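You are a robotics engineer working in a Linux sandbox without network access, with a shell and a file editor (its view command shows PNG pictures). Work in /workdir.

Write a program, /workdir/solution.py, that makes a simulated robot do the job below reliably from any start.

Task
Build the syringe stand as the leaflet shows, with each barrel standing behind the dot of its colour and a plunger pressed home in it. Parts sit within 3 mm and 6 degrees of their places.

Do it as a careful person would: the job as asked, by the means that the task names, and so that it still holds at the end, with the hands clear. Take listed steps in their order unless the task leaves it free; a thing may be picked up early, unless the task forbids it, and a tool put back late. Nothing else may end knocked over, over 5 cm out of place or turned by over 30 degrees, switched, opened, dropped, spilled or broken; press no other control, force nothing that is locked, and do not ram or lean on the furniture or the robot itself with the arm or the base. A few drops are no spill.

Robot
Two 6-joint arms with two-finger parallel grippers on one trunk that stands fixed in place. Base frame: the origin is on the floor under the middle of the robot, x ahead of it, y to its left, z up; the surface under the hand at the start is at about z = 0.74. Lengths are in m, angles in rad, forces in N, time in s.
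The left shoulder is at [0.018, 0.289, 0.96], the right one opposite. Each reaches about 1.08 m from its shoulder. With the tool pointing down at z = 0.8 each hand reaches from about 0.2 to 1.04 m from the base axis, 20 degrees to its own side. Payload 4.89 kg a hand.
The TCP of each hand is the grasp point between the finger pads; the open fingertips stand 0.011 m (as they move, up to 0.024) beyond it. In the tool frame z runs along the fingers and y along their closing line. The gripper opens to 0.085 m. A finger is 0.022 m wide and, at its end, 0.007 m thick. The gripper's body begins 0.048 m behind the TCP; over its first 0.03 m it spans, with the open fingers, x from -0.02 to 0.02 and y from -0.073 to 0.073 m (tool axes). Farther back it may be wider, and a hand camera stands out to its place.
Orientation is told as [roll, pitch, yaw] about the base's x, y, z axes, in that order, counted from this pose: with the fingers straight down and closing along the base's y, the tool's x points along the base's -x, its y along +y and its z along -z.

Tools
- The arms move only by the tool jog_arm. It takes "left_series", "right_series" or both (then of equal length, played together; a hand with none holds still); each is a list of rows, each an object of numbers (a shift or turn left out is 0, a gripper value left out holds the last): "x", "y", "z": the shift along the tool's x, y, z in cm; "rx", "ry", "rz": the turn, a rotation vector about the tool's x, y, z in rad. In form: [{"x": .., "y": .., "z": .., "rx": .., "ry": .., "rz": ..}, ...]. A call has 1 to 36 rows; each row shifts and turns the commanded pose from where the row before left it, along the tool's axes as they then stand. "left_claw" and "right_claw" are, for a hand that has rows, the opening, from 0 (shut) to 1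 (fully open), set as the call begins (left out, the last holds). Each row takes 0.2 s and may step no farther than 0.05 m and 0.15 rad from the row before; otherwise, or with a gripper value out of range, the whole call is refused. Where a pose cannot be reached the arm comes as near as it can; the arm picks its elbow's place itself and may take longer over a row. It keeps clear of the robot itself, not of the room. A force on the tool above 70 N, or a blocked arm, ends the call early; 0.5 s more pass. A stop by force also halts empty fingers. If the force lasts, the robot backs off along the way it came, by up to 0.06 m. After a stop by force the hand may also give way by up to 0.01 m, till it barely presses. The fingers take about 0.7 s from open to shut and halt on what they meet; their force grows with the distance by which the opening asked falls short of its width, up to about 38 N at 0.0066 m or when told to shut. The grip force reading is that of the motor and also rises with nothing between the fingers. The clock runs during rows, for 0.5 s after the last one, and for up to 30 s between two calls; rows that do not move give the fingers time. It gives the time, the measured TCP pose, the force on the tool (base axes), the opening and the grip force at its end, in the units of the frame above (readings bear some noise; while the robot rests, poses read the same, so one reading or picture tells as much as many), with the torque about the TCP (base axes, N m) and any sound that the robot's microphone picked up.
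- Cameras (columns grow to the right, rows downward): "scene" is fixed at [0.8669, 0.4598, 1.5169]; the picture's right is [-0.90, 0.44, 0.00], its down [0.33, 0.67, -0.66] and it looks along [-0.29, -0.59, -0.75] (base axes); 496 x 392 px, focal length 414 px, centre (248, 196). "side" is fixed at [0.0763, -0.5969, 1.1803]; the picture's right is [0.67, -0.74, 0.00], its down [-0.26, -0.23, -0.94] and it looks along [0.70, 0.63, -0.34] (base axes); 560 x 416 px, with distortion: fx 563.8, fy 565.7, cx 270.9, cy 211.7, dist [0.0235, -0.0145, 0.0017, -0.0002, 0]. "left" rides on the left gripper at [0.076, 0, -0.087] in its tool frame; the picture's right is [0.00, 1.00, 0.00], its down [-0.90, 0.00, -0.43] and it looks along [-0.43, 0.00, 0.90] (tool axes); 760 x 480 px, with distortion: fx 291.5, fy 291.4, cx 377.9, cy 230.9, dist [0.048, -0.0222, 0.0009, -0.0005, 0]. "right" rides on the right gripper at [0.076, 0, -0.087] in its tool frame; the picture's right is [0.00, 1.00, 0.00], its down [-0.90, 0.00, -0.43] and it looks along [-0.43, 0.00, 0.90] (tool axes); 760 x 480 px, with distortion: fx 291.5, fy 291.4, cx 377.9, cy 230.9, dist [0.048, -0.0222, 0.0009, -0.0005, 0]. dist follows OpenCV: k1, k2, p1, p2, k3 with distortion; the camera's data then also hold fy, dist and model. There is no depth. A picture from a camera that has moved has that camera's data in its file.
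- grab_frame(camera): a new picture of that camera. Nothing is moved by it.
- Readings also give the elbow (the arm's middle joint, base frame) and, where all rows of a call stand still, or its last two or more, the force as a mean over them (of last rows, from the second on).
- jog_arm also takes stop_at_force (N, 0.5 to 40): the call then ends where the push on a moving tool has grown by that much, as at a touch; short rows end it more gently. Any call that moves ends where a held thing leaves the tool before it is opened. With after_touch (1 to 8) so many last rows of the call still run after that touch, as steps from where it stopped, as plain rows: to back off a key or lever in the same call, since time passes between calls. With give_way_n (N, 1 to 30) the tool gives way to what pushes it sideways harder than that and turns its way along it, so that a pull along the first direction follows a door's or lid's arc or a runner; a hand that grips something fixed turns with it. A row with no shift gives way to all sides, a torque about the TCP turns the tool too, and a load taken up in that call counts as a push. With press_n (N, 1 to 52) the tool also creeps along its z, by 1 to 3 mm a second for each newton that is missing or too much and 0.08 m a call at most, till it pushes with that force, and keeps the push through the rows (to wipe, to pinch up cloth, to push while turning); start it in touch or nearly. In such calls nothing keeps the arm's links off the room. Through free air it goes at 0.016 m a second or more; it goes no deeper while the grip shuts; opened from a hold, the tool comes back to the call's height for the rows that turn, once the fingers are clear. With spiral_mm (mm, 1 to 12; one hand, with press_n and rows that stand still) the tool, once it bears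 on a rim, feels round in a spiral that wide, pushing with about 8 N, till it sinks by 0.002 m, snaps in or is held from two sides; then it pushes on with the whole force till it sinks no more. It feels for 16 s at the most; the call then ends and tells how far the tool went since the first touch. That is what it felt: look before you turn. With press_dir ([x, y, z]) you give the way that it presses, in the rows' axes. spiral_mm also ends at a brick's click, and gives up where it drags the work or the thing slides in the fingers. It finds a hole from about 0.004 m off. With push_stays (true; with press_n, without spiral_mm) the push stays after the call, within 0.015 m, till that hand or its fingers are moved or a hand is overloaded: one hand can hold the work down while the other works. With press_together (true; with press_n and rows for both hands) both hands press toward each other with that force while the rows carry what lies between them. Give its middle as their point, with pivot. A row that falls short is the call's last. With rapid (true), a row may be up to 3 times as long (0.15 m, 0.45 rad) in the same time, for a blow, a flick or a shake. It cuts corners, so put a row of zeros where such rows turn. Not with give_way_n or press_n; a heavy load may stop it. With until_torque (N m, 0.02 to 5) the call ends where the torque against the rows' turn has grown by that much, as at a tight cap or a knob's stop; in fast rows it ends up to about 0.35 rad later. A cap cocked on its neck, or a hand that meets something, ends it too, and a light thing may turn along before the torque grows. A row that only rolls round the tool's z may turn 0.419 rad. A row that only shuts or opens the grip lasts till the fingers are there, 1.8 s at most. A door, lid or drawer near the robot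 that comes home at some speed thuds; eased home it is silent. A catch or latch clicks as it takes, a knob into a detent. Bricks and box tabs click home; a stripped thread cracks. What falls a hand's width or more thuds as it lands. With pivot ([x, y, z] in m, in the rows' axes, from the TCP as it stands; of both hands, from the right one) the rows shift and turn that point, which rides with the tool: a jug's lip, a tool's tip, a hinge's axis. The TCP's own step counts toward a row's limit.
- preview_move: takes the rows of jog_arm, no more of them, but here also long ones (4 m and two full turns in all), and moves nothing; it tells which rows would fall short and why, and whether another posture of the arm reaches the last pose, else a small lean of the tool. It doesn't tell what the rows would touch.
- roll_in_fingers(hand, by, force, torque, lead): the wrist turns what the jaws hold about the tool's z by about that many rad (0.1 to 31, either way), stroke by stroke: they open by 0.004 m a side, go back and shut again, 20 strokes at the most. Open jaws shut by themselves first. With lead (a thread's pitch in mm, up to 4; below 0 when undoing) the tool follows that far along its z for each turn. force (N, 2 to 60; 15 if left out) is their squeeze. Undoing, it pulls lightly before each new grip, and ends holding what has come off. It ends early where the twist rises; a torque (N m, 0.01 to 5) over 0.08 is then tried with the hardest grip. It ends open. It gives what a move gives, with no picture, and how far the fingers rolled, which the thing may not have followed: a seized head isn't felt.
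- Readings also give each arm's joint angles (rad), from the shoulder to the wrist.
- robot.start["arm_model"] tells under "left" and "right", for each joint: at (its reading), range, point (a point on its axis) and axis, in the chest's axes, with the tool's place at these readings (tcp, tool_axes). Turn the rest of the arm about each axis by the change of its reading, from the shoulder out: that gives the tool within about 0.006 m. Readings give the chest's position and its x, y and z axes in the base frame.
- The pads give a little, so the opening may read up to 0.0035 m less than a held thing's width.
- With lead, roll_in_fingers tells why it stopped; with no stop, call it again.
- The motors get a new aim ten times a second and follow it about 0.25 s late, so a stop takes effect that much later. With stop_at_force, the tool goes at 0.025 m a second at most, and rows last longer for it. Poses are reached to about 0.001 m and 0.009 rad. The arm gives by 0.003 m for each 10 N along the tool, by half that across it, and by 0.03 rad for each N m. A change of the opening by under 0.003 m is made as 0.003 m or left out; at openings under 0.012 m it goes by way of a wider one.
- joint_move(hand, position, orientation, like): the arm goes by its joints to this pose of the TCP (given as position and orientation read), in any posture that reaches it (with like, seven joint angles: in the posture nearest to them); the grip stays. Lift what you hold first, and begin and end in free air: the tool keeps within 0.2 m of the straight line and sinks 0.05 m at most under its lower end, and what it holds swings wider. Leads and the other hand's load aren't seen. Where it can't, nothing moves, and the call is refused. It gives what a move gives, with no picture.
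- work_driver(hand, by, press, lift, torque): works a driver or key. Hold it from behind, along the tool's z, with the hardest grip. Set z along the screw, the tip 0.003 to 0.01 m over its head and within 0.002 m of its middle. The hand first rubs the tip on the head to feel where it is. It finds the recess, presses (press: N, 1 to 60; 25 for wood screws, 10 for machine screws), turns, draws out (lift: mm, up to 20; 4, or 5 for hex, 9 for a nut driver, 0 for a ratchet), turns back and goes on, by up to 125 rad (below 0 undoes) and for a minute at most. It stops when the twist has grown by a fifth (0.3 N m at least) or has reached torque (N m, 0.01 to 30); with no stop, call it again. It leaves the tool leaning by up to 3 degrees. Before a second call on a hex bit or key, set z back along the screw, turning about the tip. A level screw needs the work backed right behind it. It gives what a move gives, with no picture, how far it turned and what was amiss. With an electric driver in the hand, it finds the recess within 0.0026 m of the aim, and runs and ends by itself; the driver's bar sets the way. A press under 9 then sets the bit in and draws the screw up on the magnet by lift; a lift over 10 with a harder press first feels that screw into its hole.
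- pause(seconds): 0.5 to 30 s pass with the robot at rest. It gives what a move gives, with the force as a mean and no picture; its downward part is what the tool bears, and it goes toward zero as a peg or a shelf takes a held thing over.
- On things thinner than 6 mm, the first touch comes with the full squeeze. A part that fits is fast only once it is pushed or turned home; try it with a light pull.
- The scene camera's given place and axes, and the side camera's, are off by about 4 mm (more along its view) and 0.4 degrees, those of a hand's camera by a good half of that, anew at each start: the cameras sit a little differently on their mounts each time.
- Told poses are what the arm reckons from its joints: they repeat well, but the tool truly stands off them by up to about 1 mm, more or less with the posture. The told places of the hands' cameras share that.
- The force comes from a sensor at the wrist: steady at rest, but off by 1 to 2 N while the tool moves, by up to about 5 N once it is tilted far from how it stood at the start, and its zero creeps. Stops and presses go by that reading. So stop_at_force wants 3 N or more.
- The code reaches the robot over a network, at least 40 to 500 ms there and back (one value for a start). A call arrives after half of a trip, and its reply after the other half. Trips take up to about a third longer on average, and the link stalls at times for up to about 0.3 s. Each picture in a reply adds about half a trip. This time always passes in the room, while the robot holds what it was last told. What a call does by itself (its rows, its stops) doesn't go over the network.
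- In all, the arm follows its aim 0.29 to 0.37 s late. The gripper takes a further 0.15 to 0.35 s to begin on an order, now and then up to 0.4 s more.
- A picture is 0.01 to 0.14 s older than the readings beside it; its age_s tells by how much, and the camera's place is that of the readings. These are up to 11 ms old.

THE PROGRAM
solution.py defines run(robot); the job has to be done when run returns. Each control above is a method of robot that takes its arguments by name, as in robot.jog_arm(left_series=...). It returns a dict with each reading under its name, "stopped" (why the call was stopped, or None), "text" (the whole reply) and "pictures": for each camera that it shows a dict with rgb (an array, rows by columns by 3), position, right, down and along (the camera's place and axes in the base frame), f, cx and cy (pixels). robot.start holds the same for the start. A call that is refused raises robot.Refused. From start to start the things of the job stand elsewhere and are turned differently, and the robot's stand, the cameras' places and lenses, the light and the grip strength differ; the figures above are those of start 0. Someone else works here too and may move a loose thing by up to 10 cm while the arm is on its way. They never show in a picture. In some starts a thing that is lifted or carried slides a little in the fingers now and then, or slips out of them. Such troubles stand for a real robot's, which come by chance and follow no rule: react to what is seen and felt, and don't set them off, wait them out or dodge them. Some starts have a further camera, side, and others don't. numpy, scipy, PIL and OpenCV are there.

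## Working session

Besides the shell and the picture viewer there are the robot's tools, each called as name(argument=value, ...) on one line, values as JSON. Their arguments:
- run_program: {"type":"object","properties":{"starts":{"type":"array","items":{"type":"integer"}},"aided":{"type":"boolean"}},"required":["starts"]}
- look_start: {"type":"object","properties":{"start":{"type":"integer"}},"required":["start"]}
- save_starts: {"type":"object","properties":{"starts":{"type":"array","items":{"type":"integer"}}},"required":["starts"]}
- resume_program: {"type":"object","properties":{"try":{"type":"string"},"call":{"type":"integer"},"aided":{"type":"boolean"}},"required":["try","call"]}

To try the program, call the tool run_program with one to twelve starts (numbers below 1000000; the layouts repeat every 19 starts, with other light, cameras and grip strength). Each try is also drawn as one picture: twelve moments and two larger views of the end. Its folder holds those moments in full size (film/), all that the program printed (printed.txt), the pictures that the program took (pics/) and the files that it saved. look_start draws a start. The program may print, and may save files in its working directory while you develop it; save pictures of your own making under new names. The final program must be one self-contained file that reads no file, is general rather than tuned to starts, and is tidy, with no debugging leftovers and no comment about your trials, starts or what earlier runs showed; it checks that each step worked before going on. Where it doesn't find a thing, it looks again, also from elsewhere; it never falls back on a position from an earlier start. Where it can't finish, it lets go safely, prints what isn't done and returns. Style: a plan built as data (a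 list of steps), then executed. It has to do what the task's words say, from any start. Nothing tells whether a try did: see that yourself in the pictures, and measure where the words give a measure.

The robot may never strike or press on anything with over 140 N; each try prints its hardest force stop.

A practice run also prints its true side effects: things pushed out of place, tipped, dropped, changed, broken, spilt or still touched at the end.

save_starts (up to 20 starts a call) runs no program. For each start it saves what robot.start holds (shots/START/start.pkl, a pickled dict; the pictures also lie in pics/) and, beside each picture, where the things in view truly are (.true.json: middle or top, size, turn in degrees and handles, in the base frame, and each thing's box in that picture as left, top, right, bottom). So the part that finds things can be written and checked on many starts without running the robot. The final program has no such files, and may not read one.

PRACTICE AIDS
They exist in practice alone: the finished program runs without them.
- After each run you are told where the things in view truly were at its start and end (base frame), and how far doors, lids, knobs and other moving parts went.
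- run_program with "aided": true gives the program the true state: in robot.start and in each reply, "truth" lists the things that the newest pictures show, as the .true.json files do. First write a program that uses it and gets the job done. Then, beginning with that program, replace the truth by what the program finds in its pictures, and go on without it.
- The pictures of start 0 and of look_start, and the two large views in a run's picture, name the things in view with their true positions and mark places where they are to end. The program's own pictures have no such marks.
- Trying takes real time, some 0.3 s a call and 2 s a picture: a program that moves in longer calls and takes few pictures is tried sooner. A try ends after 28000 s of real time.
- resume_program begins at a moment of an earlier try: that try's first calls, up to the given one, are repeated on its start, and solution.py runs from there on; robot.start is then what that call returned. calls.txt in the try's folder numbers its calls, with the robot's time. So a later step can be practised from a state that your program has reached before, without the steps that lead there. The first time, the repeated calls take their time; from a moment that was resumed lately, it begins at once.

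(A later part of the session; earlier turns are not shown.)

```bash
cd /workdir; ls dev dev/src runs; wc -l dev/src/*
```

```text
dev:
aided_job.py
data.py
e1.py
e2.py
e3.py
e4.py
e5.py
e6.py
ecommon.py
geo.py
lib0.py
load.py
shots.py
src
t_cal.py
t_col.py
t_dim.py
t_hand.py
t_plan.py
t_search.py
truth.py
x1.py
x2.py
xcommon.py

dev/src:
10_geometry.py
20_shapes.py
30_planning.py
40_camera.py
45_fit.py
50_search.py
60_hand.py

runs:
002_start0
003_start12
004_start0
005_start0
006_start0
007_start0
008_start0
009_start0
010_start0
011_start0
011_start1
011_start2
011_start3
012_start1
  102 dev/src/10_geometry.py
  213 dev/src/20_shapes.py
  141 dev/src/30_planning.py
  103 dev/src/40_camera.py
  126 dev/src/45_fit.py
   84 dev/src/50_search.py
   85 dev/src/60_hand.py
  854 total
```

```bash
cd /workdir; cat dev/src/10_geometry.py dev/src/20_shapes.py
```

```text
"""Builds the syringe stand: two posts, the rail, four barrels and four plungers.

The hand cameras find the things by colour and then fit models of their edges. Grips are chosen by a search over
tilts and directions of the hand that weighs the room round it and the reach of the arm.
Lengths are in m, angles in rad, forces in N; poses are 4 x 4 matrices.
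"""
import itertools
from dataclasses import dataclass
from functools import cached_property, lru_cache

import cv2
import numpy as np
from scipy.spatial.transform import Rotation

# ---------------------------------------------------------------------------------------------------- poses

UP = np.array([0.0, 0.0, 1.0])
FINGERS_DOWN = np.diag([-1.0, 1.0, -1.0])
DEG = np.pi / 180


def frame(position=(0, 0, 0), axes=np.eye(3)):
    pose = np.eye(4)
    pose[:3, :3], pose[:3, 3] = axes, position
    return pose


def level(x, y, z, yaw=0.0):
    c, s = np.cos(yaw), np.sin(yaw)
    return frame((x, y, z), [[c, -s, 0], [s, c, 0], [0, 0, 1]])


def nudge(change):
    """The pose for a shift (first three numbers) and a rotation vector (last three)."""
    return frame(change[:3], Rotation.from_rotvec(change[3:]).as_matrix())


def inverse(pose):
    return frame(-pose[:3, :3].T @ pose[:3, 3], pose[:3, :3].T)


def carry(pose, points):
    return np.asarray(points) @ pose[:3, :3].T + pose[:3, 3]


def shifted(pose, by):
    return frame(pose[:3, 3] + by, pose[:3, :3])


def raised(pose, by):
    return shifted(pose, UP * by)


def backed(pose, by):
    return shifted(pose, -pose[:3, 2] * by)


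def yaw_of(pose):
    return np.arctan2(pose[1, 0], pose[0, 0])


def lean_of(pose):
    return np.arccos(np.clip(pose[2, 2], -1, 1))


def wrap(angle, period=2 * np.pi):
    return (angle + period / 2) % period - period / 2


def apart(a, b):
    return np.linalg.norm(a[:3, 3] - b[:3, 3])


def turn_between(a, b):
    return np.arccos(np.clip((np.trace(a[:3, :3].T @ b[:3, :3]) - 1) / 2, -1, 1))


def tool_pose(position, angles):
    return frame(position, Rotation.from_euler("xyz", angles).as_matrix() @ FINGERS_DOWN)


def tool_angles(pose):
    return Rotation.from_matrix(pose[:3, :3] @ FINGERS_DOWN).as_euler("xyz")


def aimed(point, tilt, heading, ahead):
    """The tool leans by tilt toward the heading, and the point lies so far ahead of the TCP."""
    return backed(tool_pose(point, (0, -tilt, heading)), ahead)


def between(a, b, step, turn):
    """Poses from a (left out) to b; the wrist never turns through its rear, where its joint ends."""
    start, end = tool_angles(a), tool_angles(b)
    count = max(1, int(np.ceil(max(apart(a, b) / step, np.abs(end - start).sum() / turn) - 1e-6)))
    return [tool_pose(a[:3, 3] + (b[:3, 3] - a[:3, 3]) * k, start + (end - start) * k)
            for k in np.arange(1, count + 1) / count]


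def spaced(low, high, step):
    return np.linspace(low, high, max(2, int(np.ceil((high - low) / step)) + 1))


# ---------------------------------------------------------------------------------------------------- the kit

TABLE = 0.74
CLEAR_HEIGHT = TABLE + 0.16         # above all parts, wherever they stand
SLAB = 0.036                        # height of the base and of the drying blocks
HOLE_ROW, DOT_ROW, DOT_RADIUS = 0.010, -0.0237, 0.0077
POST_HOLES = (-0.112, 0.112)
BARREL_HOLES = (-0.069, -0.023, 0.023, 0.069)
COLOURS = ("red", "yellow", "green", "blue")
REST_HEIGHT = 0.012
LEAFLET_LEAN = 25 * DEG

# Height of each part's foot over the table once it is built in.
SEATED = {"post": 0.026, "rail": 0.078, "barrel": 0.007, "plunger": 0.040}
# The places in a drying block: kind, x, y, height of the foot, turn.
BLOCK_SLOTS = (("post", 0.0, -0.052, 0.026, 0.0),
               ("barrel", 0.025, 0.002, 0.007, 90 * DEG), ("barrel", -0.025, 0.052, 0.007, 0.0),
               ("plunger", -0.025, 0.002, 0.004, 0.0), ("plunger", 0.025, 0.052, 0.004, 0.0))


@dataclass(frozen=True, eq=False)
class Solid:
    """A box, or a drum round its z axis that may be oval and may widen toward its top."""
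    pose: np.ndarray
    half: np.ndarray
    round: bool = False
    flare: float = 1.0


def box(x, y, z):
    low, high = np.array([x, y, z], float).T
    return Solid(frame((low + high) / 2), (high - low) / 2)


def drum(low, high, radius, across=None, flare=1.0):
    return Solid(frame((0, 0, (low + high) / 2)), np.array([radius, across or radius, (high - low) / 2]), True, flare)


def leaflet_face(width=0.42, length=0.292):
    foot = nudge([0, 0, 0, -LEAFLET_LEAN, 0, 0])
    return Solid(foot @ frame((0, 0.001, length / 2)), np.array([width / 2, 0.001, length / 2]))


SOLIDS = {
    "base": [box((-0.13, 0.13), (-0.0425, 0.0425), (0, SLAB))],
    "block": [box((-0.0475, 0.0475), (-0.0725, 0.0725), (0, SLAB))],
    "rail": [box((-0.127, 0.127), (-0.017, 0.017), (0, 0.010))],
    "rest": [box((x - 0.006, x + 0.006), (-0.03, 0.03), (0, REST_HEIGHT)) for x in (-0.092, 0.092)]
            + [box((-0.086, 0.086), (-0.006, 0.006), (0, 0.004))],
    "leaflet": [leaflet_face()],
    "post": [drum(0, 0.010, 0.0048), drum(0.010, 0.052, 0.009), drum(0.052, 0.0615, 0.0048)],
    "barrel": [drum(0, 0.020, 0.0007, flare=4), drum(0.020, 0.029, 0.0047), drum(0.029, 0.113, 0.0087),
               drum(0.113, 0.115, 0.017, 0.0105)],
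    "plunger": [drum(0, 0.008, 0.0068), box((-0.0062, 0.0062), (-0.0007, 0.0007), (0.008, 0.098)),
                box((-0.0007, 0.0007), (-0.0062, 0.0062), (0.008, 0.098)), drum(0.098, 0.1005, 0.0095)],
}
LENGTH = {"post": 0.0615, "rail": 0.010, "barrel": 0.115, "plunger": 0.1005}
GRIP_WIDTH = {"post": 0.018, "rail": 0.034, "barrel": 0.0174, "plunger": 0.0127}
# Circles on top faces (holes, dots, the bore): x, y, z, radius.
RINGS = {
    "base": [(x, DOT_ROW, SLAB, DOT_RADIUS) for x in BARREL_HOLES],
    "block": [(x, y, SLAB, 0.0078 if kind == "plunger" else 0.0056) for kind, x, y, _, _ in BLOCK_SLOTS],
    "rail": [(x, 0, 0.010, 0.0097) for x in BARREL_HOLES] + [(x, 0, 0.010, 0.006) for x in POST_HOLES],
    "barrel": [(0, 0, 0.115, 0.0078)],
}


def placed_solids(kind, pose):
    return [Solid(pose @ s.pose, s.half, s.round, s.flare) for s in SOLIDS[kind]]


@dataclass(eq=False)
class Thing:
    """Its place is counted from its holder (a block, the base, a barrel, a hand), or else from the robot."""
    kind: str
    place: np.ndarray
    holder: object = None
    colour: str = ""

    @property
    def pose(self):
        return self.holder.pose @ self.place if self.holder else self.place

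    @property
    def name(self):
        return f"{self.colour} {self.kind}".strip()

    @property
    def solids(self):
        return placed_solids(self.kind, self.pose)

    def put(self, pose, holder):
        self.holder, self.place = holder, inverse(holder.pose) @ pose if holder else pose

    def rides_on(self, other):
        return self is other or self.holder is other or (isinstance(self.holder, Thing) and self.holder.rides_on(other))


@lru_cache(None)
def skin(kind):
    """Points on the surface of a thing, for telling how near the hand comes."""
    points = []
    for solid in SOLIDS[kind]:
        a, b, c = solid.half
        if solid.round:
            turns = np.linspace(0, 2 * np.pi, 20 if c < 0.002 else 10, endpoint=False)
            grid = [(a * np.cos(t), b * np.sin(t), z) for t in turns for z in spaced(-c, c, 0.008)] + [(0, 0, c)]
        else:
            step = {"leaflet": 0.015, "rail": 0.005}.get(kind, 0.008)
            grid = itertools.product(spaced(-a, a, step), spaced(-b, b, step),
                                     spaced(-c, c, step) if c > SLAB else [c])
        points.append(carry(solid.pose, list(grid)))
    return np.vstack(points)


# ---------------------------------------------------------------------------------------------------- the hand's shape

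FULL_OPENING = 0.0853
FINGERTIP = 0.024                   # beyond the TCP, with the jaws nearly shut


def link(start, end, half_width, half_thickness):
    """A bar between two points (y, z) of the tool's middle plane."""
    (y0, z0), (y1, z1) = start, end
    pose = nudge([0, (y0 + y1) / 2, (z0 + z1) / 2, np.arctan2(y0 - y1, z1 - z0), 0, 0])
    return Solid(pose, np.array([half_width, half_thickness, np.hypot(y1 - y0, z1 - z0) / 2 + half_thickness * 0.8]))


@lru_cache(64)
def hand_solids(opening):
    """The half of the gripper on the side of +y, in the tool frame; the other half mirrors it."""
    pad = opening / 2
    swing = pad - 0.0057
    joint = (0.0132 + swing, -0.0775 + np.sqrt(0.0575 ** 2 - swing ** 2))
    z = joint[1] + 0.0335
    crank = 0.67 - 0.8 * opening / FULL_OPENING
    return [box((-0.011, 0.011), (pad, pad + 0.008), (z - 0.0265, z + 0.011)),
            box((-0.0075, 0.0075), (pad + 0.006, pad + 0.0135), (z - 0.03, z + 0.005)),
            box((-0.0135, 0.0135), (pad + 0.002, pad + 0.030), (z - 0.046, z - 0.030)),
            link((0.0132, -0.0775), joint, 0.0185, 0.006),
            link((0.0306 + 0.0318 * np.cos(crank), -0.0835 + 0.0318 * np.sin(crank)), (pad + 0.0255, z - 0.039),
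                 0.0145, 0.0065),
            box((-0.015, 0.015), (0, 0.024), (-0.075, -0.048)),
            box((-0.015, 0.015), (0, 0.056), (-0.098, -0.062)),
            box((-0.038, 0.038), (0, 0.038), (-0.30, -0.095)),
            box((-0.056, -0.03), (0, 0.014), (-0.12, -0.08)),
            Solid(nudge([0.082, 0, -0.0995, 0, -25.5 * DEG, 0]), np.array([0.0135, 0.0135, 0.0125])),
            box((0.035, 0.07), (0, 0.006), (-0.13, -0.105))]


def gripper_solids(pose, opening):
    return [Solid(pose @ level(0, 0, 0, turn) @ half.pose, half.half)
            for half in hand_solids(round(opening, 3))[:7] for turn in (0, np.pi)]


def box_gap(points, solids):
    """The least distance from the points to the boxes round the solids; below zero inside."""
    if not len(points):
        return np.inf
    poses, halves = np.array([s.pose for s in solids]), np.array([s.half for s in solids])
    beyond = np.abs((points[None] - poses[:, None, :3, 3]) @ poses[:, :3, :3]) - halves[:, None]
    return (np.linalg.norm(np.maximum(beyond, 0), axis=2) + np.minimum(beyond.max(axis=2), 0)).min()


def lowest(pose, solids):
    return min((pose @ s.pose)[2, 3] - np.abs((pose @ s.pose)[2, :3]) @ s.half for s in solids)


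def rod_gap(points, start, end):
    along = np.clip((points - start) @ (end - start) / ((end - start) @ (end - start)), 0, 1)
    return np.linalg.norm(points - start - along[:, None] * (end - start), axis=1).min()


class Arm:
    """The build of one arm: how far it reaches and where its wrist and forearm then lie."""

    def __init__(self, model, chest):
        point, axis = np.array(model["point"]) + chest, np.array(model["axis"])
        across = axis[1]
        in_plane = point - np.outer(point @ across, across)
        self.shoulder = point[0]
        self.upper, self.fore = np.linalg.norm(in_plane[3] - in_plane[1]), np.linalg.norm(in_plane[4] - in_plane[3])
        self.aside = (point[5] - point[0]) @ across
        self.wrist = abs((point[6] - point[5]) @ axis[5])
        self.tool = abs((np.array(model["tcp"]) + chest - point[5]) @ axis[6])

    def posture(self, pose):
        """The reach to spare at this tool pose (below zero: out of reach), and the links as (start, end, radius)."""
        centre = pose[:3, 3] - self.tool * pose[:3, 2]
        out = centre - self.shoulder
        distance = np.hypot(out[0], out[1])
        if distance < 0.24:
            return -1.0, []
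        heading = np.arctan2(out[1], out[0]) - np.arcsin(self.aside / distance)
        across = np.array([-np.sin(heading), np.cos(heading), 0])
        forward = np.cross(pose[:3, 2], across)
        twist = wrap(tool_angles(pose)[2] - heading)
        if np.linalg.norm(forward) < 0.45 or abs(twist) > 160 * DEG:
            return -1.0, []
        forward /= np.linalg.norm(forward)
        bend = centre - self.wrist * forward
        end = bend - self.aside * across
        span = np.linalg.norm(end - self.shoulder)
        spare = min(self.upper + self.fore - span, span - 0.25)
        if spare < 0:
            return spare, []
        line = (end - self.shoulder) / span
        foot = (self.upper ** 2 - self.fore ** 2 + span ** 2) / (2 * span)
        elbow = self.shoulder + foot * line + np.sqrt(max(self.upper ** 2 - foot ** 2, 0)) * np.cross(line, across)
        return spare, [(centre + 0.02 * forward, bend - 0.02 * forward, 0.045),
                       (bend, end - 0.15 * self.aside * across, 0.045), (end, elbow, 0.045)]
```

```bash
cd /workdir; cat dev/src/30_planning.py dev/src/40_camera.py
```

```text
# ---------------------------------------------------------------------------------------------------- room and reach

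MIN_REACH, MIN_GAP = 0.012, 0.002
APPROACH = 0.045                    # the last stretch to a part, along the fingers
HOVER = 0.008                       # of a part's foot over the hole that it goes into
# How far a part is lifted to be free of a block; how high over its seat its foot meets the first hole.
DRAW_OUT = {"post": 0.018, "rail": 0.02, "barrel": 0.037, "plunger": 0.04}
ENTRY = {"post": 0.010, "rail": 0.0095, "barrel": 0.081, "plunger": 0.082}
JAW_PLAY = {"post": 0.014, "rail": 0.016, "barrel": 0.011, "plunger": 0.013}


class Room:
    """Tells how much room a hand has among some things."""

    def __init__(self, things, rods=()):
        self.points = np.vstack([carry(t.pose, skin(t.kind)) for t in things] + [np.zeros((0, 3))])
        self.rods = rods

    def gap(self, pose, opening, load=()):
        solids = hand_solids(round(opening, 3))
        local = (self.points - pose[:3, 3]) @ pose[:3, :3]
        near = local[(np.abs(local) < (0.17, 0.12, 0.3)).all(axis=1) & (local[:, 2] < 0.17)]
        gap = box_gap(near, load) if load else np.inf
        near = near[(near[:, 2] < 0.06) & (near[:, 0] < 0.13)]
        near[:, 1] = np.abs(near[:, 1])
        return min(gap, box_gap(near, solids), lowest(pose, solids + list(load)) - TABLE)

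    def arm_gap(self, pose, links):
        """The room of wrist and forearm, less the margin that they need beyond the hand's."""
        gap = min(min(start[2], end[2]) - radius - TABLE for start, end, radius in links)
        for start, end, radius in links if len(self.points) else ():
            gap = min(gap, rod_gap(self.points, start, end) - radius)
        own = np.vstack([np.linspace(start, end, 6) for start, end, _ in links + [(pose[:3, 3], links[0][0], 0)]])
        for start, end, radius in self.rods:
            gap = min(gap, rod_gap(own, start, end) - radius - 0.07)
        return gap - 0.012

    def margins(self, arm, stations, load=()):
        """The least room and the least reach to spare over stations (pose, opening)."""
        postures = [arm.posture(pose) for pose, _ in stations]
        reach = min(spare for spare, _ in postures)
        if reach < 0:
            return -1.0, reach
        low = int(np.argmin([pose[2, 3] for pose, _ in stations]))
        gap = min(self.arm_gap(stations[k][0], postures[k][1]) for k in {0, low, len(stations) - 1})
        for pose, opening in stations:
            if gap < 0:
                break
            gap = min(gap, self.gap(pose, opening, load))
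        return gap, reach


def risk(gap, reach):
    if gap < MIN_GAP or reach < MIN_REACH:
        return np.inf
    return 4 * np.exp(-(gap - MIN_GAP) / 0.003) + 2 * np.exp(-(reach - MIN_REACH) / 0.015)


# ---------------------------------------------------------------------------------------------------- grips

def upright_grips(kind):
    """Grips as (cost, tool pose in the part's frame at heading zero). Barrels and plungers are taken by their shafts,
    with the hand leaning so that the fingers pass under the flange or thumb disc."""
    if kind == "post":
        return [(abs(tilt - 30) / 40, aimed((0, 0, 0.035), tilt * DEG, 0, 0.010)) for tilt in (10, 20, 30, 40)]
    if kind == "rail":
        return [(abs(tilt) / 40 + abs(x) / 0.06, aimed((x, 0, 0.005), tilt * DEG, 0, 0.015 + 0.003 * abs(tilt) / 45))
                for tilt in (0, -15, 15, -30, 30, -40) for x in (0, -0.023, 0.023, -0.046, 0.046)]
    overhang = {"barrel": 0.0093, "plunger": 0.0071}[kind] + 0.003
    grips = []
    for tilt in np.array([35, 40, 45, 50, 55]) * DEG:
        under = 0.0025 + (0.011 / np.cos(tilt) + overhang) / np.tan(tilt)
        grips.append((abs(tilt - 48 * DEG) / 0.4, aimed((0, 0, LENGTH[kind] - under), tilt, 0, 0.012)))
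    return grips


def release_height(kind, grip):
    """How far over its seat a part is let go, so that the fingers stay off the rail or the flange below."""
    floor = {"barrel": ENTRY["barrel"], "plunger": ENTRY["plunger"]}.get(kind)
    if floor is None:
        return 0.0
    return max(0.0, floor + 0.004 - lowest(grip, hand_solids(round(GRIP_WIDTH[kind], 3))[:1]))


def pick_stations(kind, tool):
    wide, shut = GRIP_WIDTH[kind] + JAW_PLAY[kind], GRIP_WIDTH[kind]
    return ([(tool, wide), (tool, shut)] + [(backed(tool, APPROACH * k / 4), wide) for k in (1, 2, 3, 4)]
            + [(raised(tool, 0.015), shut), (raised(tool, 0.03), shut), (raised(backed(tool, APPROACH), 0.025), wide),
               (raised(tool, max(0.06, CLEAR_HEIGHT - TABLE - 0.1)), shut)])


def place_stations(kind, seat, grip):
    wide, shut = GRIP_WIDTH[kind] + JAW_PLAY[kind] * 0.7, GRIP_WIDTH[kind]
    tool = raised(seat @ grip, release_height(kind, grip))
    return ([(tool, wide), (tool, shut), (raised(tool, 0.015), shut)]
            + [(backed(tool, APPROACH * k / 3), wide) for k in (1, 2, 3)]
            + [(raised(seat @ grip, ENTRY[kind] + HOVER + 0.012), shut)])


def seat_turns(kind):
    """The turns about its axis at which a part sits as the leaflet shows."""
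    return (0.0, np.pi) if kind in ("rail", "barrel") else np.arange(0, 360, 15) * DEG


def placing_risk(arm, room, kind, seat, grip):
    """The best (cost, turn of the seat) for building in a part that is held so."""
    best = (np.inf, 0.0)
    options = [(heading_cost(arm, seat @ level(0, 0, 0, turn) @ grip, kind), turn) for turn in seat_turns(kind)]
    for cost, turn in sorted(options):
        if cost < best[0]:
            stations = place_stations(kind, seat @ level(0, 0, 0, turn), grip)
            best = min(best, (cost + risk(*room.margins(arm, stations)), turn))
    return best


def heading_cost(arm, tool, kind):
    out = tool[:3, 3] - arm.shoulder
    twist = abs(wrap(tool_angles(tool)[2] - np.arctan2(out[1], out[0]) / 2))
    return np.inf if twist > (150 if kind == "rail" else 95) * DEG else 0.3 * twist ** 2


def choose_grip(hands, rooms, part, seat):
    """The best (cost, hand, grip) for taking the part and building it in."""
    kind, best = part.kind, (np.inf, None, None)
    turns = (0.0, np.pi) if kind == "rail" else np.arange(0, 360, 15 if kind != "barrel" else 7.5) * DEG
    for hand, (cost, plain) in itertools.product(hands, sorted(upright_grips(kind), key=lambda g: g[0])):
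        room, placing = rooms[hand.side], None
        cost += 2 * abs(part.pose[1, 3] - hand.arm.shoulder[1]) * (kind != "rail")
        for turn in turns:
            grip = level(0, 0, 0, turn) @ plain
            total = cost + heading_cost(hand.arm, part.pose @ grip, kind)
            if total < best[0]:
                total += risk(*room.margins(hand.arm, pick_stations(kind, part.pose @ grip)))
            if total < best[0]:
                if placing is None or kind in ("rail", "barrel"):
                    placing = placing_risk(hand.arm, room, kind, seat, grip)[0]
                if total + placing < best[0]:
                    best = (total + placing, hand, grip)
    return best


# ---------------------------------------------------------------------------------------------------- pictures

# Colours as tones (see View.tones) less those of the table, which cancels the light: the middle and the width of each.
TONES = {
    "table": ((0, 0, 0), (0.07, 0.05, 0.6)),
    "base": ((-0.14, -0.55, -0.25), (0.11, 0.17, 0.4)),
    "block": ((-0.41, -0.03, -0.4), (0.09, 0.06, 0.35)),
    "rail": ((0.1, -0.75, -1.25), (0.17, 0.3, 0.4)),
    "leaflet": ((-0.33, -0.125, 0.1), (0.07, 0.045, 0.3)),
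    "post": ((0.2, -0.95, -1.3), (0.18, 0.38, 0.55)),
    "plunger": ((-0.3, -0.04, -0.15), (0.1, 0.07, 0.6)),
    "red": ((1.5, -0.1, -1.2), (0.5, 0.4, 0.7)),
    "yellow": ((-0.08, -1.8, -0.6), (0.15, 0.5, 0.45)),
    "green": ((-1.5, -0.45, -1.0), (0.55, 0.25, 0.6)),
    "blue": ((-0.35, 1.45, -1.2), (0.6, 0.5, 0.7)),
}


def camera_pose(picture):
    axes = np.column_stack([picture["right"], picture["down"], picture["along"]])
    return frame(picture["position"], Rotation.from_matrix(axes).as_matrix())


def first_hit(eye, rays, solids, swell=0.0):
    """For each ray from the eye, the multiple of it at which it first meets one of the solids."""
    nearest = np.full(len(rays), np.inf)
    for solid in solids:
        half = np.maximum(solid.half + swell, 1e-4)
        start = (eye - solid.pose[:3, 3]) @ solid.pose[:3, :3] / half
        along = rays @ solid.pose[:3, :3] / half + 1e-9
        enter, leave = (-np.sign(along) - start) / along, (np.sign(along) - start) / along
        if solid.round:
            a, b = (along[:, :2] ** 2).sum(axis=1), along[:, :2] @ start[:2]
            root = np.sqrt(np.maximum(b ** 2 - a * (start[:2] @ start[:2] - 1), 0))
            enter[:, :2], leave[:, :2] = ((-b - root) / a)[:, None], ((-b + root) / a)[:, None]
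        enter, leave = enter.max(axis=1), leave.min(axis=1)
        nearest = np.where((enter < leave) & (enter > 0), np.minimum(nearest, enter), nearest)
    return nearest


class View:
    """A picture from a hand camera, freed of distortion, with the parts of the robot that may show in it."""

    def __init__(self, picture, hand, robot_solids):
        self.hand, self.told, self.robot_solids = hand, camera_pose(picture), robot_solids
        self.correction = np.eye(4)
        self.focal = np.array([picture["f"], picture.get("fy", picture["f"])])
        self.centre = np.array([picture["cx"], picture["cy"]]) - 0.5
        self.size = np.array(picture["rgb"].shape[1::-1])
        lens = np.array([[self.focal[0], 0, self.centre[0]], [0, self.focal[1], self.centre[1]], [0, 0, 1]])
        maps = cv2.initUndistortRectifyMap(lens, np.array(picture.get("dist", np.zeros(5)), float), None, lens,
                                           tuple(map(int, self.size)), cv2.CV_32FC1)
        self.rgb = cv2.remap(np.float32(picture["rgb"]), *maps, cv2.INTER_CUBIC, borderMode=cv2.BORDER_REPLICATE)

    @property
    def pose(self):
        return self.correction @ self.told @ self.hand.mount_error

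    @property
    def eye(self):
        return self.pose[:3, 3]

    @cached_property
    def tones(self):
        """For each pixel the logarithms of red over green, of blue over green and of the brightness."""
        logs = np.log(cv2.GaussianBlur(self.rgb, (0, 0), 0.8).clip(0) + 6)
        return np.dstack([logs[..., 0] - logs[..., 1], logs[..., 2] - logs[..., 1], logs.mean(axis=2)])

    def likeness(self, colour, pixels):
        """From 0 to 1: how well the pixels agree with a colour."""
        middle, width = np.float32(TONES[colour])
        offset = (look_up(self.tones, pixels) - self.hand.table_tone - middle) / width
        return 1 / (1 + ((offset ** 2).sum(axis=-1) / 4) ** 3)

    def project(self, points):
        local = carry(inverse(self.pose), points)
        return local[..., :2] / np.maximum(local[..., 2:], 1e-3) * self.focal + self.centre

    def inside(self, pixels):
        return ((pixels >= 6) & (pixels <= self.size - 7)).all(axis=-1)

    def sees(self, points, solids):
        """Which of the points lie in the picture, hidden neither by the solids nor by the robot."""
        rays = points - self.eye
        return (self.inside(self.project(points)) & (first_hit(self.eye, rays, solids, -0.0003) > 0.998)
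                & (first_hit(self.eye, rays, self.robot_solids, 0.0005) > 1))

    def depths(self, solids):
        """A depth picture, at a quarter of the size, of the solids and the robot."""
        pixels = np.dstack(np.meshgrid(*(np.arange(0, n, 4) for n in self.size)))
        rays = np.dstack([(pixels - self.centre) / self.focal, np.ones(pixels.shape[:2])]) @ self.pose[:3, :3].T
        hits = first_hit(self.eye, rays.reshape(-1, 3), solids + self.robot_solids, 0.002)
        return np.float32(np.minimum(hits, 9).reshape(pixels.shape[:2]))


def look_up(image, pixels):
    """The image's values at the pixels, for an array of pixels of any shape."""
    flat = np.float32(pixels).reshape(-1, 2)
    padded = np.resize(flat, (len(flat) // 1000 + 1, 1000, 2))
    values = cv2.remap(image, padded, None, cv2.INTER_LINEAR, borderMode=cv2.BORDER_REPLICATE)
    return values.reshape(-1, *image.shape[2:])[:len(flat)].reshape(*pixels.shape[:-1], *image.shape[2:])
```

```bash
cd /workdir; cat dev/src/45_fit.py dev/src/50_search.py dev/src/60_hand.py
```

```text
# ---------------------------------------------------------------------------------------------------- fitting edges

RODS = ("post", "barrel", "plunger")
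CLEAR_EDGE = 0.08                   # change of colour per pixel, as a share of the brightness
MOUNT_SPREAD = np.array([0.003] * 3 + [0.3 * DEG] * 3)


def circle(centre, radius, across):
    turns = np.linspace(0, 2 * np.pi, max(12, int((radius + across) / 0.0006)), endpoint=False)
    cos, sin = np.cos(turns), np.sin(turns)
    return np.c_[radius * cos, across * sin, 0 * cos] + centre, np.c_[-radius * sin, across * cos, 0 * cos]


def line(start, end, step):
    count = max(1, int(np.linalg.norm(end - start) / step))
    return start + np.outer((np.arange(count) + 0.5) / count, end - start), np.tile(end - start, (count, 1))


@lru_cache(None)
def creases(kind):
    """Points on the fixed edges of a thing, and their directions. Edges that lie in the table's shade are left out."""
    edges = [circle((x, y, z), radius, radius) for x, y, z, radius in RINGS.get(kind, ())]
    for solid in SOLIDS[kind]:
        a, b, c = solid.half
        if solid.round:
            edges += [circle(carry(solid.pose, (0, 0, z)), a * k, b * k) for z, k in ((-c, 1), (c, solid.flare))]
            continue
        corners = carry(solid.pose, np.array(list(itertools.product((-a, a), (-b, b), (-c, c)))))
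        for first, second in itertools.combinations(range(8), 2):
            start, end = corners[first], corners[second]
            shaded = kind in ("base", "block", "rest") and max(start[2], end[2]) < 0.001
            if first ^ second in (1, 2, 4) and np.linalg.norm(end - start) > 0.007 and not shaded:
                edges.append(line(start, end, 0.012 if kind == "leaflet" else 0.004))
    return tuple(np.vstack(column) for column in zip(*edges))


def outline(thing, eye):
    """The edges that the thing shows to the eye, were nothing in the way. Of round parts only the silhouette counts."""
    local_eye, edges = carry(inverse(thing.pose), eye), [creases(thing.kind)]
    for solid in SOLIDS[thing.kind]:
        radius, _, half = solid.half
        if solid.round and half > 0.002:
            for side in (-1, 1):
                turn = np.arctan2(local_eye[1], local_eye[0]) + side * np.arccos(min(1, radius / np.hypot(*local_eye[:2])))
                out = radius * np.array([np.cos(turn), np.sin(turn), 0])
                edges.append(line(*carry(solid.pose, [out - half * UP, out * solid.flare + half * UP]), 0.003))
    points, directions = (np.vstack(column) for column in zip(*edges))
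    if thing.kind in RODS:
        across = np.cross(points - local_eye, directions)
        across *= 0.0008 / np.linalg.norm(across, axis=1, keepdims=True)
        free = [np.isinf(first_hit(local_eye, points + k * across - local_eye, SOLIDS[thing.kind])) for k in (-1, 1)]
        points, directions = points[free[0] | free[1]], directions[free[0] | free[1]]
    return carry(thing.pose, points), directions @ thing.pose[:3, :3].T


def edge_samples(view, group, scene, offsets):
    """For the visible edge points of a group of things: the points, how their pixels move across the edge when they
    move in space, and the change of colour at these offsets (pixels) across the edge."""
    points, directions = (np.vstack(column) for column in zip(*(outline(thing, view.eye) for thing in group)))
    seen = view.sees(points, [solid for thing in scene for solid in thing.solids])
    points, directions = points[seen], directions[seen]
    pixels = view.project(points)
    motion = np.stack([view.project(points + 1e-5 * axis) - pixels for axis in np.eye(3)], axis=2) / 1e-5
    along = np.einsum("npk,nk->np", motion, directions)
    along /= np.linalg.norm(along, axis=1, keepdims=True) + 1e-12
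    across = along[:, ::-1] * (-1, 1)
    spots = pixels[:, None] + np.r_[offsets[0] - [1, 0.5], offsets, offsets[-1] + [0.5, 1]][:, None] * across[:, None]
    colours = sum(look_up(view.rgb, spots + k * along[:, None]) for k in (-1, 0, 1)) / 3
    change = np.linalg.norm(colours[:, 4:] - colours[:, :-4], axis=2) / 2
    brightness = colours.mean(axis=2)
    return points, np.einsum("np,npk->nk", across, motion), change, change / (brightness[:, 2:-2] + 25)


def leverage(points, slopes, pivot):
    """How far the edge pixels move for each of the six motions about the pivot."""
    return np.hstack([slopes @ pivot[:3, :3], np.cross(points - pivot[:3, 3], slopes) @ pivot[:3, :3]])


def nearest_edges(change, contrast, offsets):
    """The offset and the contrast of the edge that each point most likely belongs to."""
    peak = (change[:, 1:-1] >= change[:, :-2]) & (change[:, 1:-1] > change[:, 2:])
    merit = peak * np.minimum(contrast[:, 1:-1], 2 * CLEAR_EDGE) * np.exp(-(offsets[1:-1] / offsets[-1]) ** 2)
    rows, best = np.arange(len(change)), merit.argmax(axis=1) + 1
    before, at, after = (change[rows, best + k] for k in (-1, 0, 1))
    fine = np.clip((after - before) / (2 * (2 * at - before - after) + 1e-9), -0.5, 0.5)
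    return offsets[best] + 0.5 * fine, contrast[rows, best] * peak.any(axis=1)


def fit(views, group, scene, pivot, spread, calibrate=False):
    """Moves the first thing of the group, with all that rides on it, until the group's edges lie on those of the
    pictures. The spread tells how far it may be off in each motion about the pivot. With calibrate the camera's seat
    on the hand is fitted too. Gives the share of the edge points that were found, and their number."""
    thing, hand, first_pose = group[0], views[0].hand, group[0].pose
    spread = np.r_[spread, MOUNT_SPREAD] if calibrate else np.array(spread)
    moved, chance = np.zeros(len(spread)), np.random.default_rng(0)
    for reach, scatter in ((20, 1.0), (8, 0.3), (3.5, 0), (2.5, 0), (2, 0), (2, 0)):
        offsets = np.arange(-reach, reach + 0.1, 0.5)
        samples = [edge_samples(view, group, scene, offsets) for view in views]
        here = pivot @ nudge(moved[:6])
        lever = np.vstack([np.hstack([leverage(points, slopes, here), -leverage(points, slopes, view.pose)])
                           for view, (points, slopes, _, _) in zip(views, samples)])[:, :len(spread)] * spread
        change, contrast = (np.vstack([sample[k] for sample in samples]) for k in (2, 3))
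        if len(lever) < 12:
            return 0.0, len(lever)
        prior = moved / np.maximum(spread, 1e-12)
        if scatter:
            trials = chance.normal(size=(3000, len(spread))) * scatter * chance.uniform(0, 1.3, (3000, 1))
            merit = cv2.GaussianBlur(np.float32(np.minimum(contrast / CLEAR_EDGE, 1.5)), (0, 0), 3 * scatter + 1, sigmaY=0.01)
            columns = np.clip(np.rint(2 * (trials @ lever.T + reach)), 0, len(offsets) - 1).astype(int)
            scores = merit[np.arange(len(lever)), columns].mean(axis=1) - 0.003 * ((trials + prior) ** 2).sum(axis=1)
            step = trials[scores.argmax()]
        else:
            found, clearness = nearest_edges(change, contrast, offsets)
            step = np.zeros(len(spread))
            for _ in range(5):
                weights = np.minimum(clearness / CLEAR_EDGE, 1) ** 2 / (1 + ((found - lever @ step) / (0.25 * reach)) ** 2) ** 2
                weighted = lever.T * weights
                step = np.linalg.solve(weighted @ lever + np.eye(len(spread)), weighted @ found - prior)
        moved += step * spread
        thing.put(pivot @ nudge(moved[:6]) @ inverse(pivot) @ first_pose, thing.holder)
        if calibrate:
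            hand.mount_error = nudge(moved[6:])
    fit.last = (found - lever @ step, clearness, samples)
    return float(np.mean((np.abs(found - lever @ step) < 1) & (clearness > CLEAR_EDGE / 2))), len(lever)


# ---------------------------------------------------------------------------------------------------- searching by colour

CELL = 0.003
GROUND = np.dstack(np.meshgrid(np.arange(0.33, 1.14, CELL), np.arange(-0.66, 0.66, CELL)))
# What a thing shows from above: length, width, and the heights over the table at which that face may lie.
FACES = {"base": (0.26, 0.085, (SLAB,)), "block": (0.095, 0.145, (SLAB,)), "leaflet": (0.42, 0.03, (0.0,)),
         "rail": (0.254, 0.034, (0.020, 0.008, 0.044)), "post": (0.05, 0.018, (0.009, 0.045)),
         "barrel": (0.095, 0.018, (0.009, 0.027, 0.045)), "plunger": (0.092, 0.013, (0.008, 0.027, 0.044))}


def table_tone(view):
    """Most of what lies before the robot is bare table."""
    points = np.array(list(itertools.product(spaced(0.55, 0.9, 0.01), spaced(-0.4, 0.4, 0.01), [TABLE])))
    return np.median(look_up(view.tones, view.project(points[view.sees(points, [])])), axis=0)


def ground_maps(views, colour, heights, known):
    """For each height a map from above of where the pictures show the colour, leaving out the known things."""
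    total, count = np.zeros((2, len(heights), *GROUND.shape[:2]), np.float32)
    for view in views:
        depths = view.depths([solid for thing in known for solid in thing.solids])
        for layer, height in enumerate(heights):
            points = np.dstack([GROUND, np.full(GROUND.shape[:2], TABLE + height)])
            pixels = view.project(points)
            seen = view.inside(pixels) & (look_up(depths, pixels / 4) > 8)
            total[layer] += seen * view.likeness(colour, pixels)
            count[layer] += seen
    return total / np.maximum(count, 1)


def face_template(length, width, yaw):
    """Counts the colour inside a rectangle for it, and the colour in a rim round it against it."""
    reach = np.ceil(np.hypot(length + 0.024, width + 0.024) / 2 / CELL)
    x, y = np.meshgrid(*[np.arange(-reach, reach + 1) * CELL] * 2)
    beyond = np.maximum(abs(x * np.cos(yaw) + y * np.sin(yaw)) - length / 2, abs(y * np.cos(yaw) - x * np.sin(yaw)) - width / 2)
    inner = np.clip(0.5 - beyond / CELL, 0, 1)
    rim = np.clip(0.5 - (beyond - 0.012) / CELL, 0, 1) - inner
    return np.float32(inner / inner.sum() - rim / rim.sum())


def likely_faces(views, thing, known, most):
    """The poses at which the thing's upper face may lie, best first; a half turn is left open."""
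    length, width, heights = FACES[thing.kind]
    maps = ground_maps(views, thing.colour or thing.kind, heights, known)
    best, choice = np.zeros(GROUND.shape[:2]), np.zeros((*GROUND.shape[:2], 2))
    for yaw in np.arange(0, np.pi, 0.012 / max(length, width)):
        template = face_template(length, width, yaw)
        for height, ground in zip(heights, maps):
            score = cv2.filter2D(ground, -1, template, borderType=cv2.BORDER_CONSTANT)
            choice[score > best] = height, yaw
            best = np.maximum(best, score)
    faces = []
    while len(faces) < most and best.max() > 0.15:
        cell = np.unravel_index(best.argmax(), best.shape)
        faces.append(level(*GROUND[cell], TABLE + choice[cell][0], choice[cell][1]))
        best[np.linalg.norm(GROUND - GROUND[cell], axis=2) < max(0.03, width)] = 0
    return faces


def poses_under(kind, face):
    """The two poses, a half turn apart, of a thing whose upper face lies so."""
    if kind in RODS:
        middle = LENGTH[kind] - FACES[kind][0] / 2 if kind != "post" else LENGTH[kind] / 2
        local = frame((-middle, 0, 0), [[0, 0, 1], [1, 0, 0], [0, 1, 0]])
    else:
        local = frame({"rail": (0, 0, -0.008), "leaflet": (0, -FACES[kind][1] / 2, 0)}.get(kind, (0, 0, -SLAB)))
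    return [face @ level(0, 0, 0, turn) @ local for turn in (0, np.pi)]


def colour_share(views, colour, points, scene):
    """How well the colour shows at those of the points that are in sight."""
    solids = [solid for thing in scene for solid in thing.solids]
    shares = np.concatenate([view.likeness(colour, view.project(points))[view.sees(points, solids)] for view in views])
    return shares.mean() if len(shares) else 0.0


def core(thing):
    """Points inside a part, where its own colour shows."""
    if thing.kind == "rail":
        return carry(thing.pose, list(itertools.product(spaced(-0.12, 0.12, 0.02), (-0.013, 0.013), [0.01])))
    low = {"post": 0.013, "barrel": 0.032, "plunger": 0.012}[thing.kind]
    return carry(thing.pose, np.outer(spaced(low, LENGTH[thing.kind] - 0.01, 0.004), UP))


# ---------------------------------------------------------------------------------------------------- moving a hand

class Setback(Exception):
    """Something did not go as planned; the step is taken up again from what is then seen."""


class Hand:
    """One arm with its gripper and camera. The rows of a call count from the commanded pose, so that is tracked."""

    def __init__(self, robot, side, readings):
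        self.robot, self.side, self.readings = robot, side, readings
        self.arm = Arm(robot.start["arm_model"][side], np.array(robot.start["chest position"]))
        self.pose = self.aim = self.told_pose()
        self.mount = inverse(self.pose) @ camera_pose(robot.start["pictures"][side])
        self.mount_error = np.eye(4)
        self.load = None

    def told_pose(self):
        return tool_pose(self.readings[self.side + "_position"], self.readings[self.side + "_orientation"])

    @property
    def opening(self):
        return self.readings[self.side + "_opening"]

    @property
    def load_solids(self):
        return placed_solids(self.load.kind, self.load.place) if self.load else []

    def rods(self):
        """The whole arm as (start, end, radius), for the other hand to keep away from."""
        _, links = self.arm.posture(self.aim)
        return links + [(self.aim[:3, 3], backed(self.aim, self.arm.tool)[:3, 3], 0.07)]

    def follow(self, poses, opening=None, **options):
        """Plays one row for each pose; tells why the motion was stopped, if it was."""
        if opening is not None:
            options[self.side + "_claw"] = float(np.clip(opening / FULL_OPENING, 0, 1))
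        for first in range(0, len(poses), 36):
            way = [self.aim] + poses[first:first + 36]
            steps = [inverse(a) @ b for a, b in zip(way, way[1:])]
            rows = [dict(zip(("x", "y", "z", "rx", "ry", "rz"),
                             [*map(float, step[:3, 3] * 100), *map(float, Rotation.from_matrix(step[:3, :3]).as_rotvec())]))
                    for step in steps]
            reply = self.robot.jog_arm(**{self.side + "_series": rows}, **options)
            self.readings.update(reply)
            self.pose, self.aim = self.told_pose(), way[-1]
            if reply["stopped"]:
                self.aim = nearest_on_way(way, self.pose)
                return reply["stopped"]
        return None

    def move(self, *goals, opening=None, last=-UP):
        """Goes through free air. The arm lands most exactly after short rows, so the way ends in such along `last`."""
        way = [self.aim]
        for goal in (*goals[:-1], shifted(goals[-1], -0.006 * last)):
            way += between(way[-1], goal, 0.04, 0.14)
        stopped = self.follow(way[1:] + between(way[-1], goals[-1], 0.003, 0.14) + [goals[-1]], opening)
        missed = apart(self.pose, self.aim) > 0.006 or turn_between(self.pose, self.aim) > 0.03
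        self.aim = frame(self.pose[:3, 3], (self.pose if turn_between(self.pose, self.aim) > 0.012 else self.aim)[:3, :3])
        if stopped or missed:
            raise Setback(f"the {self.side} hand did not get where it should: {stopped or 'it fell short'}")

    def feel(self, *goals, force, step=0.005):
        """Goes on until the push has grown by the force; tells whether it has."""
        way = [self.aim]
        for goal in goals:
            way += between(way[-1], goal, step, 0.05)
        return bool(self.follow(way[1:], stop_at_force=force))

    def jaws(self, opening):
        """Sets the opening and waits until the fingers are at rest."""
        self.follow([self.aim] * 4, opening)
        for _ in range(3):
            if abs(self.opening - opening) < 0.003 or self.readings[self.side + "_gripper_force"] > 12:
                break
            self.follow([self.aim] * 2, opening)


def nearest_on_way(way, pose):
    """After a stop the commanded pose lies on the way, as far along as the tool got."""
    fine = [way[0]] + [p for a, b in zip(way, way[1:]) for p in between(a, b, 0.0005, 0.01)]
    nearest = min(fine, key=lambda p: apart(p, pose) + 0.05 * turn_between(p, pose))
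    return nearest if apart(nearest, pose) < 0.003 and turn_between(nearest, pose) < 0.03 else pose
```

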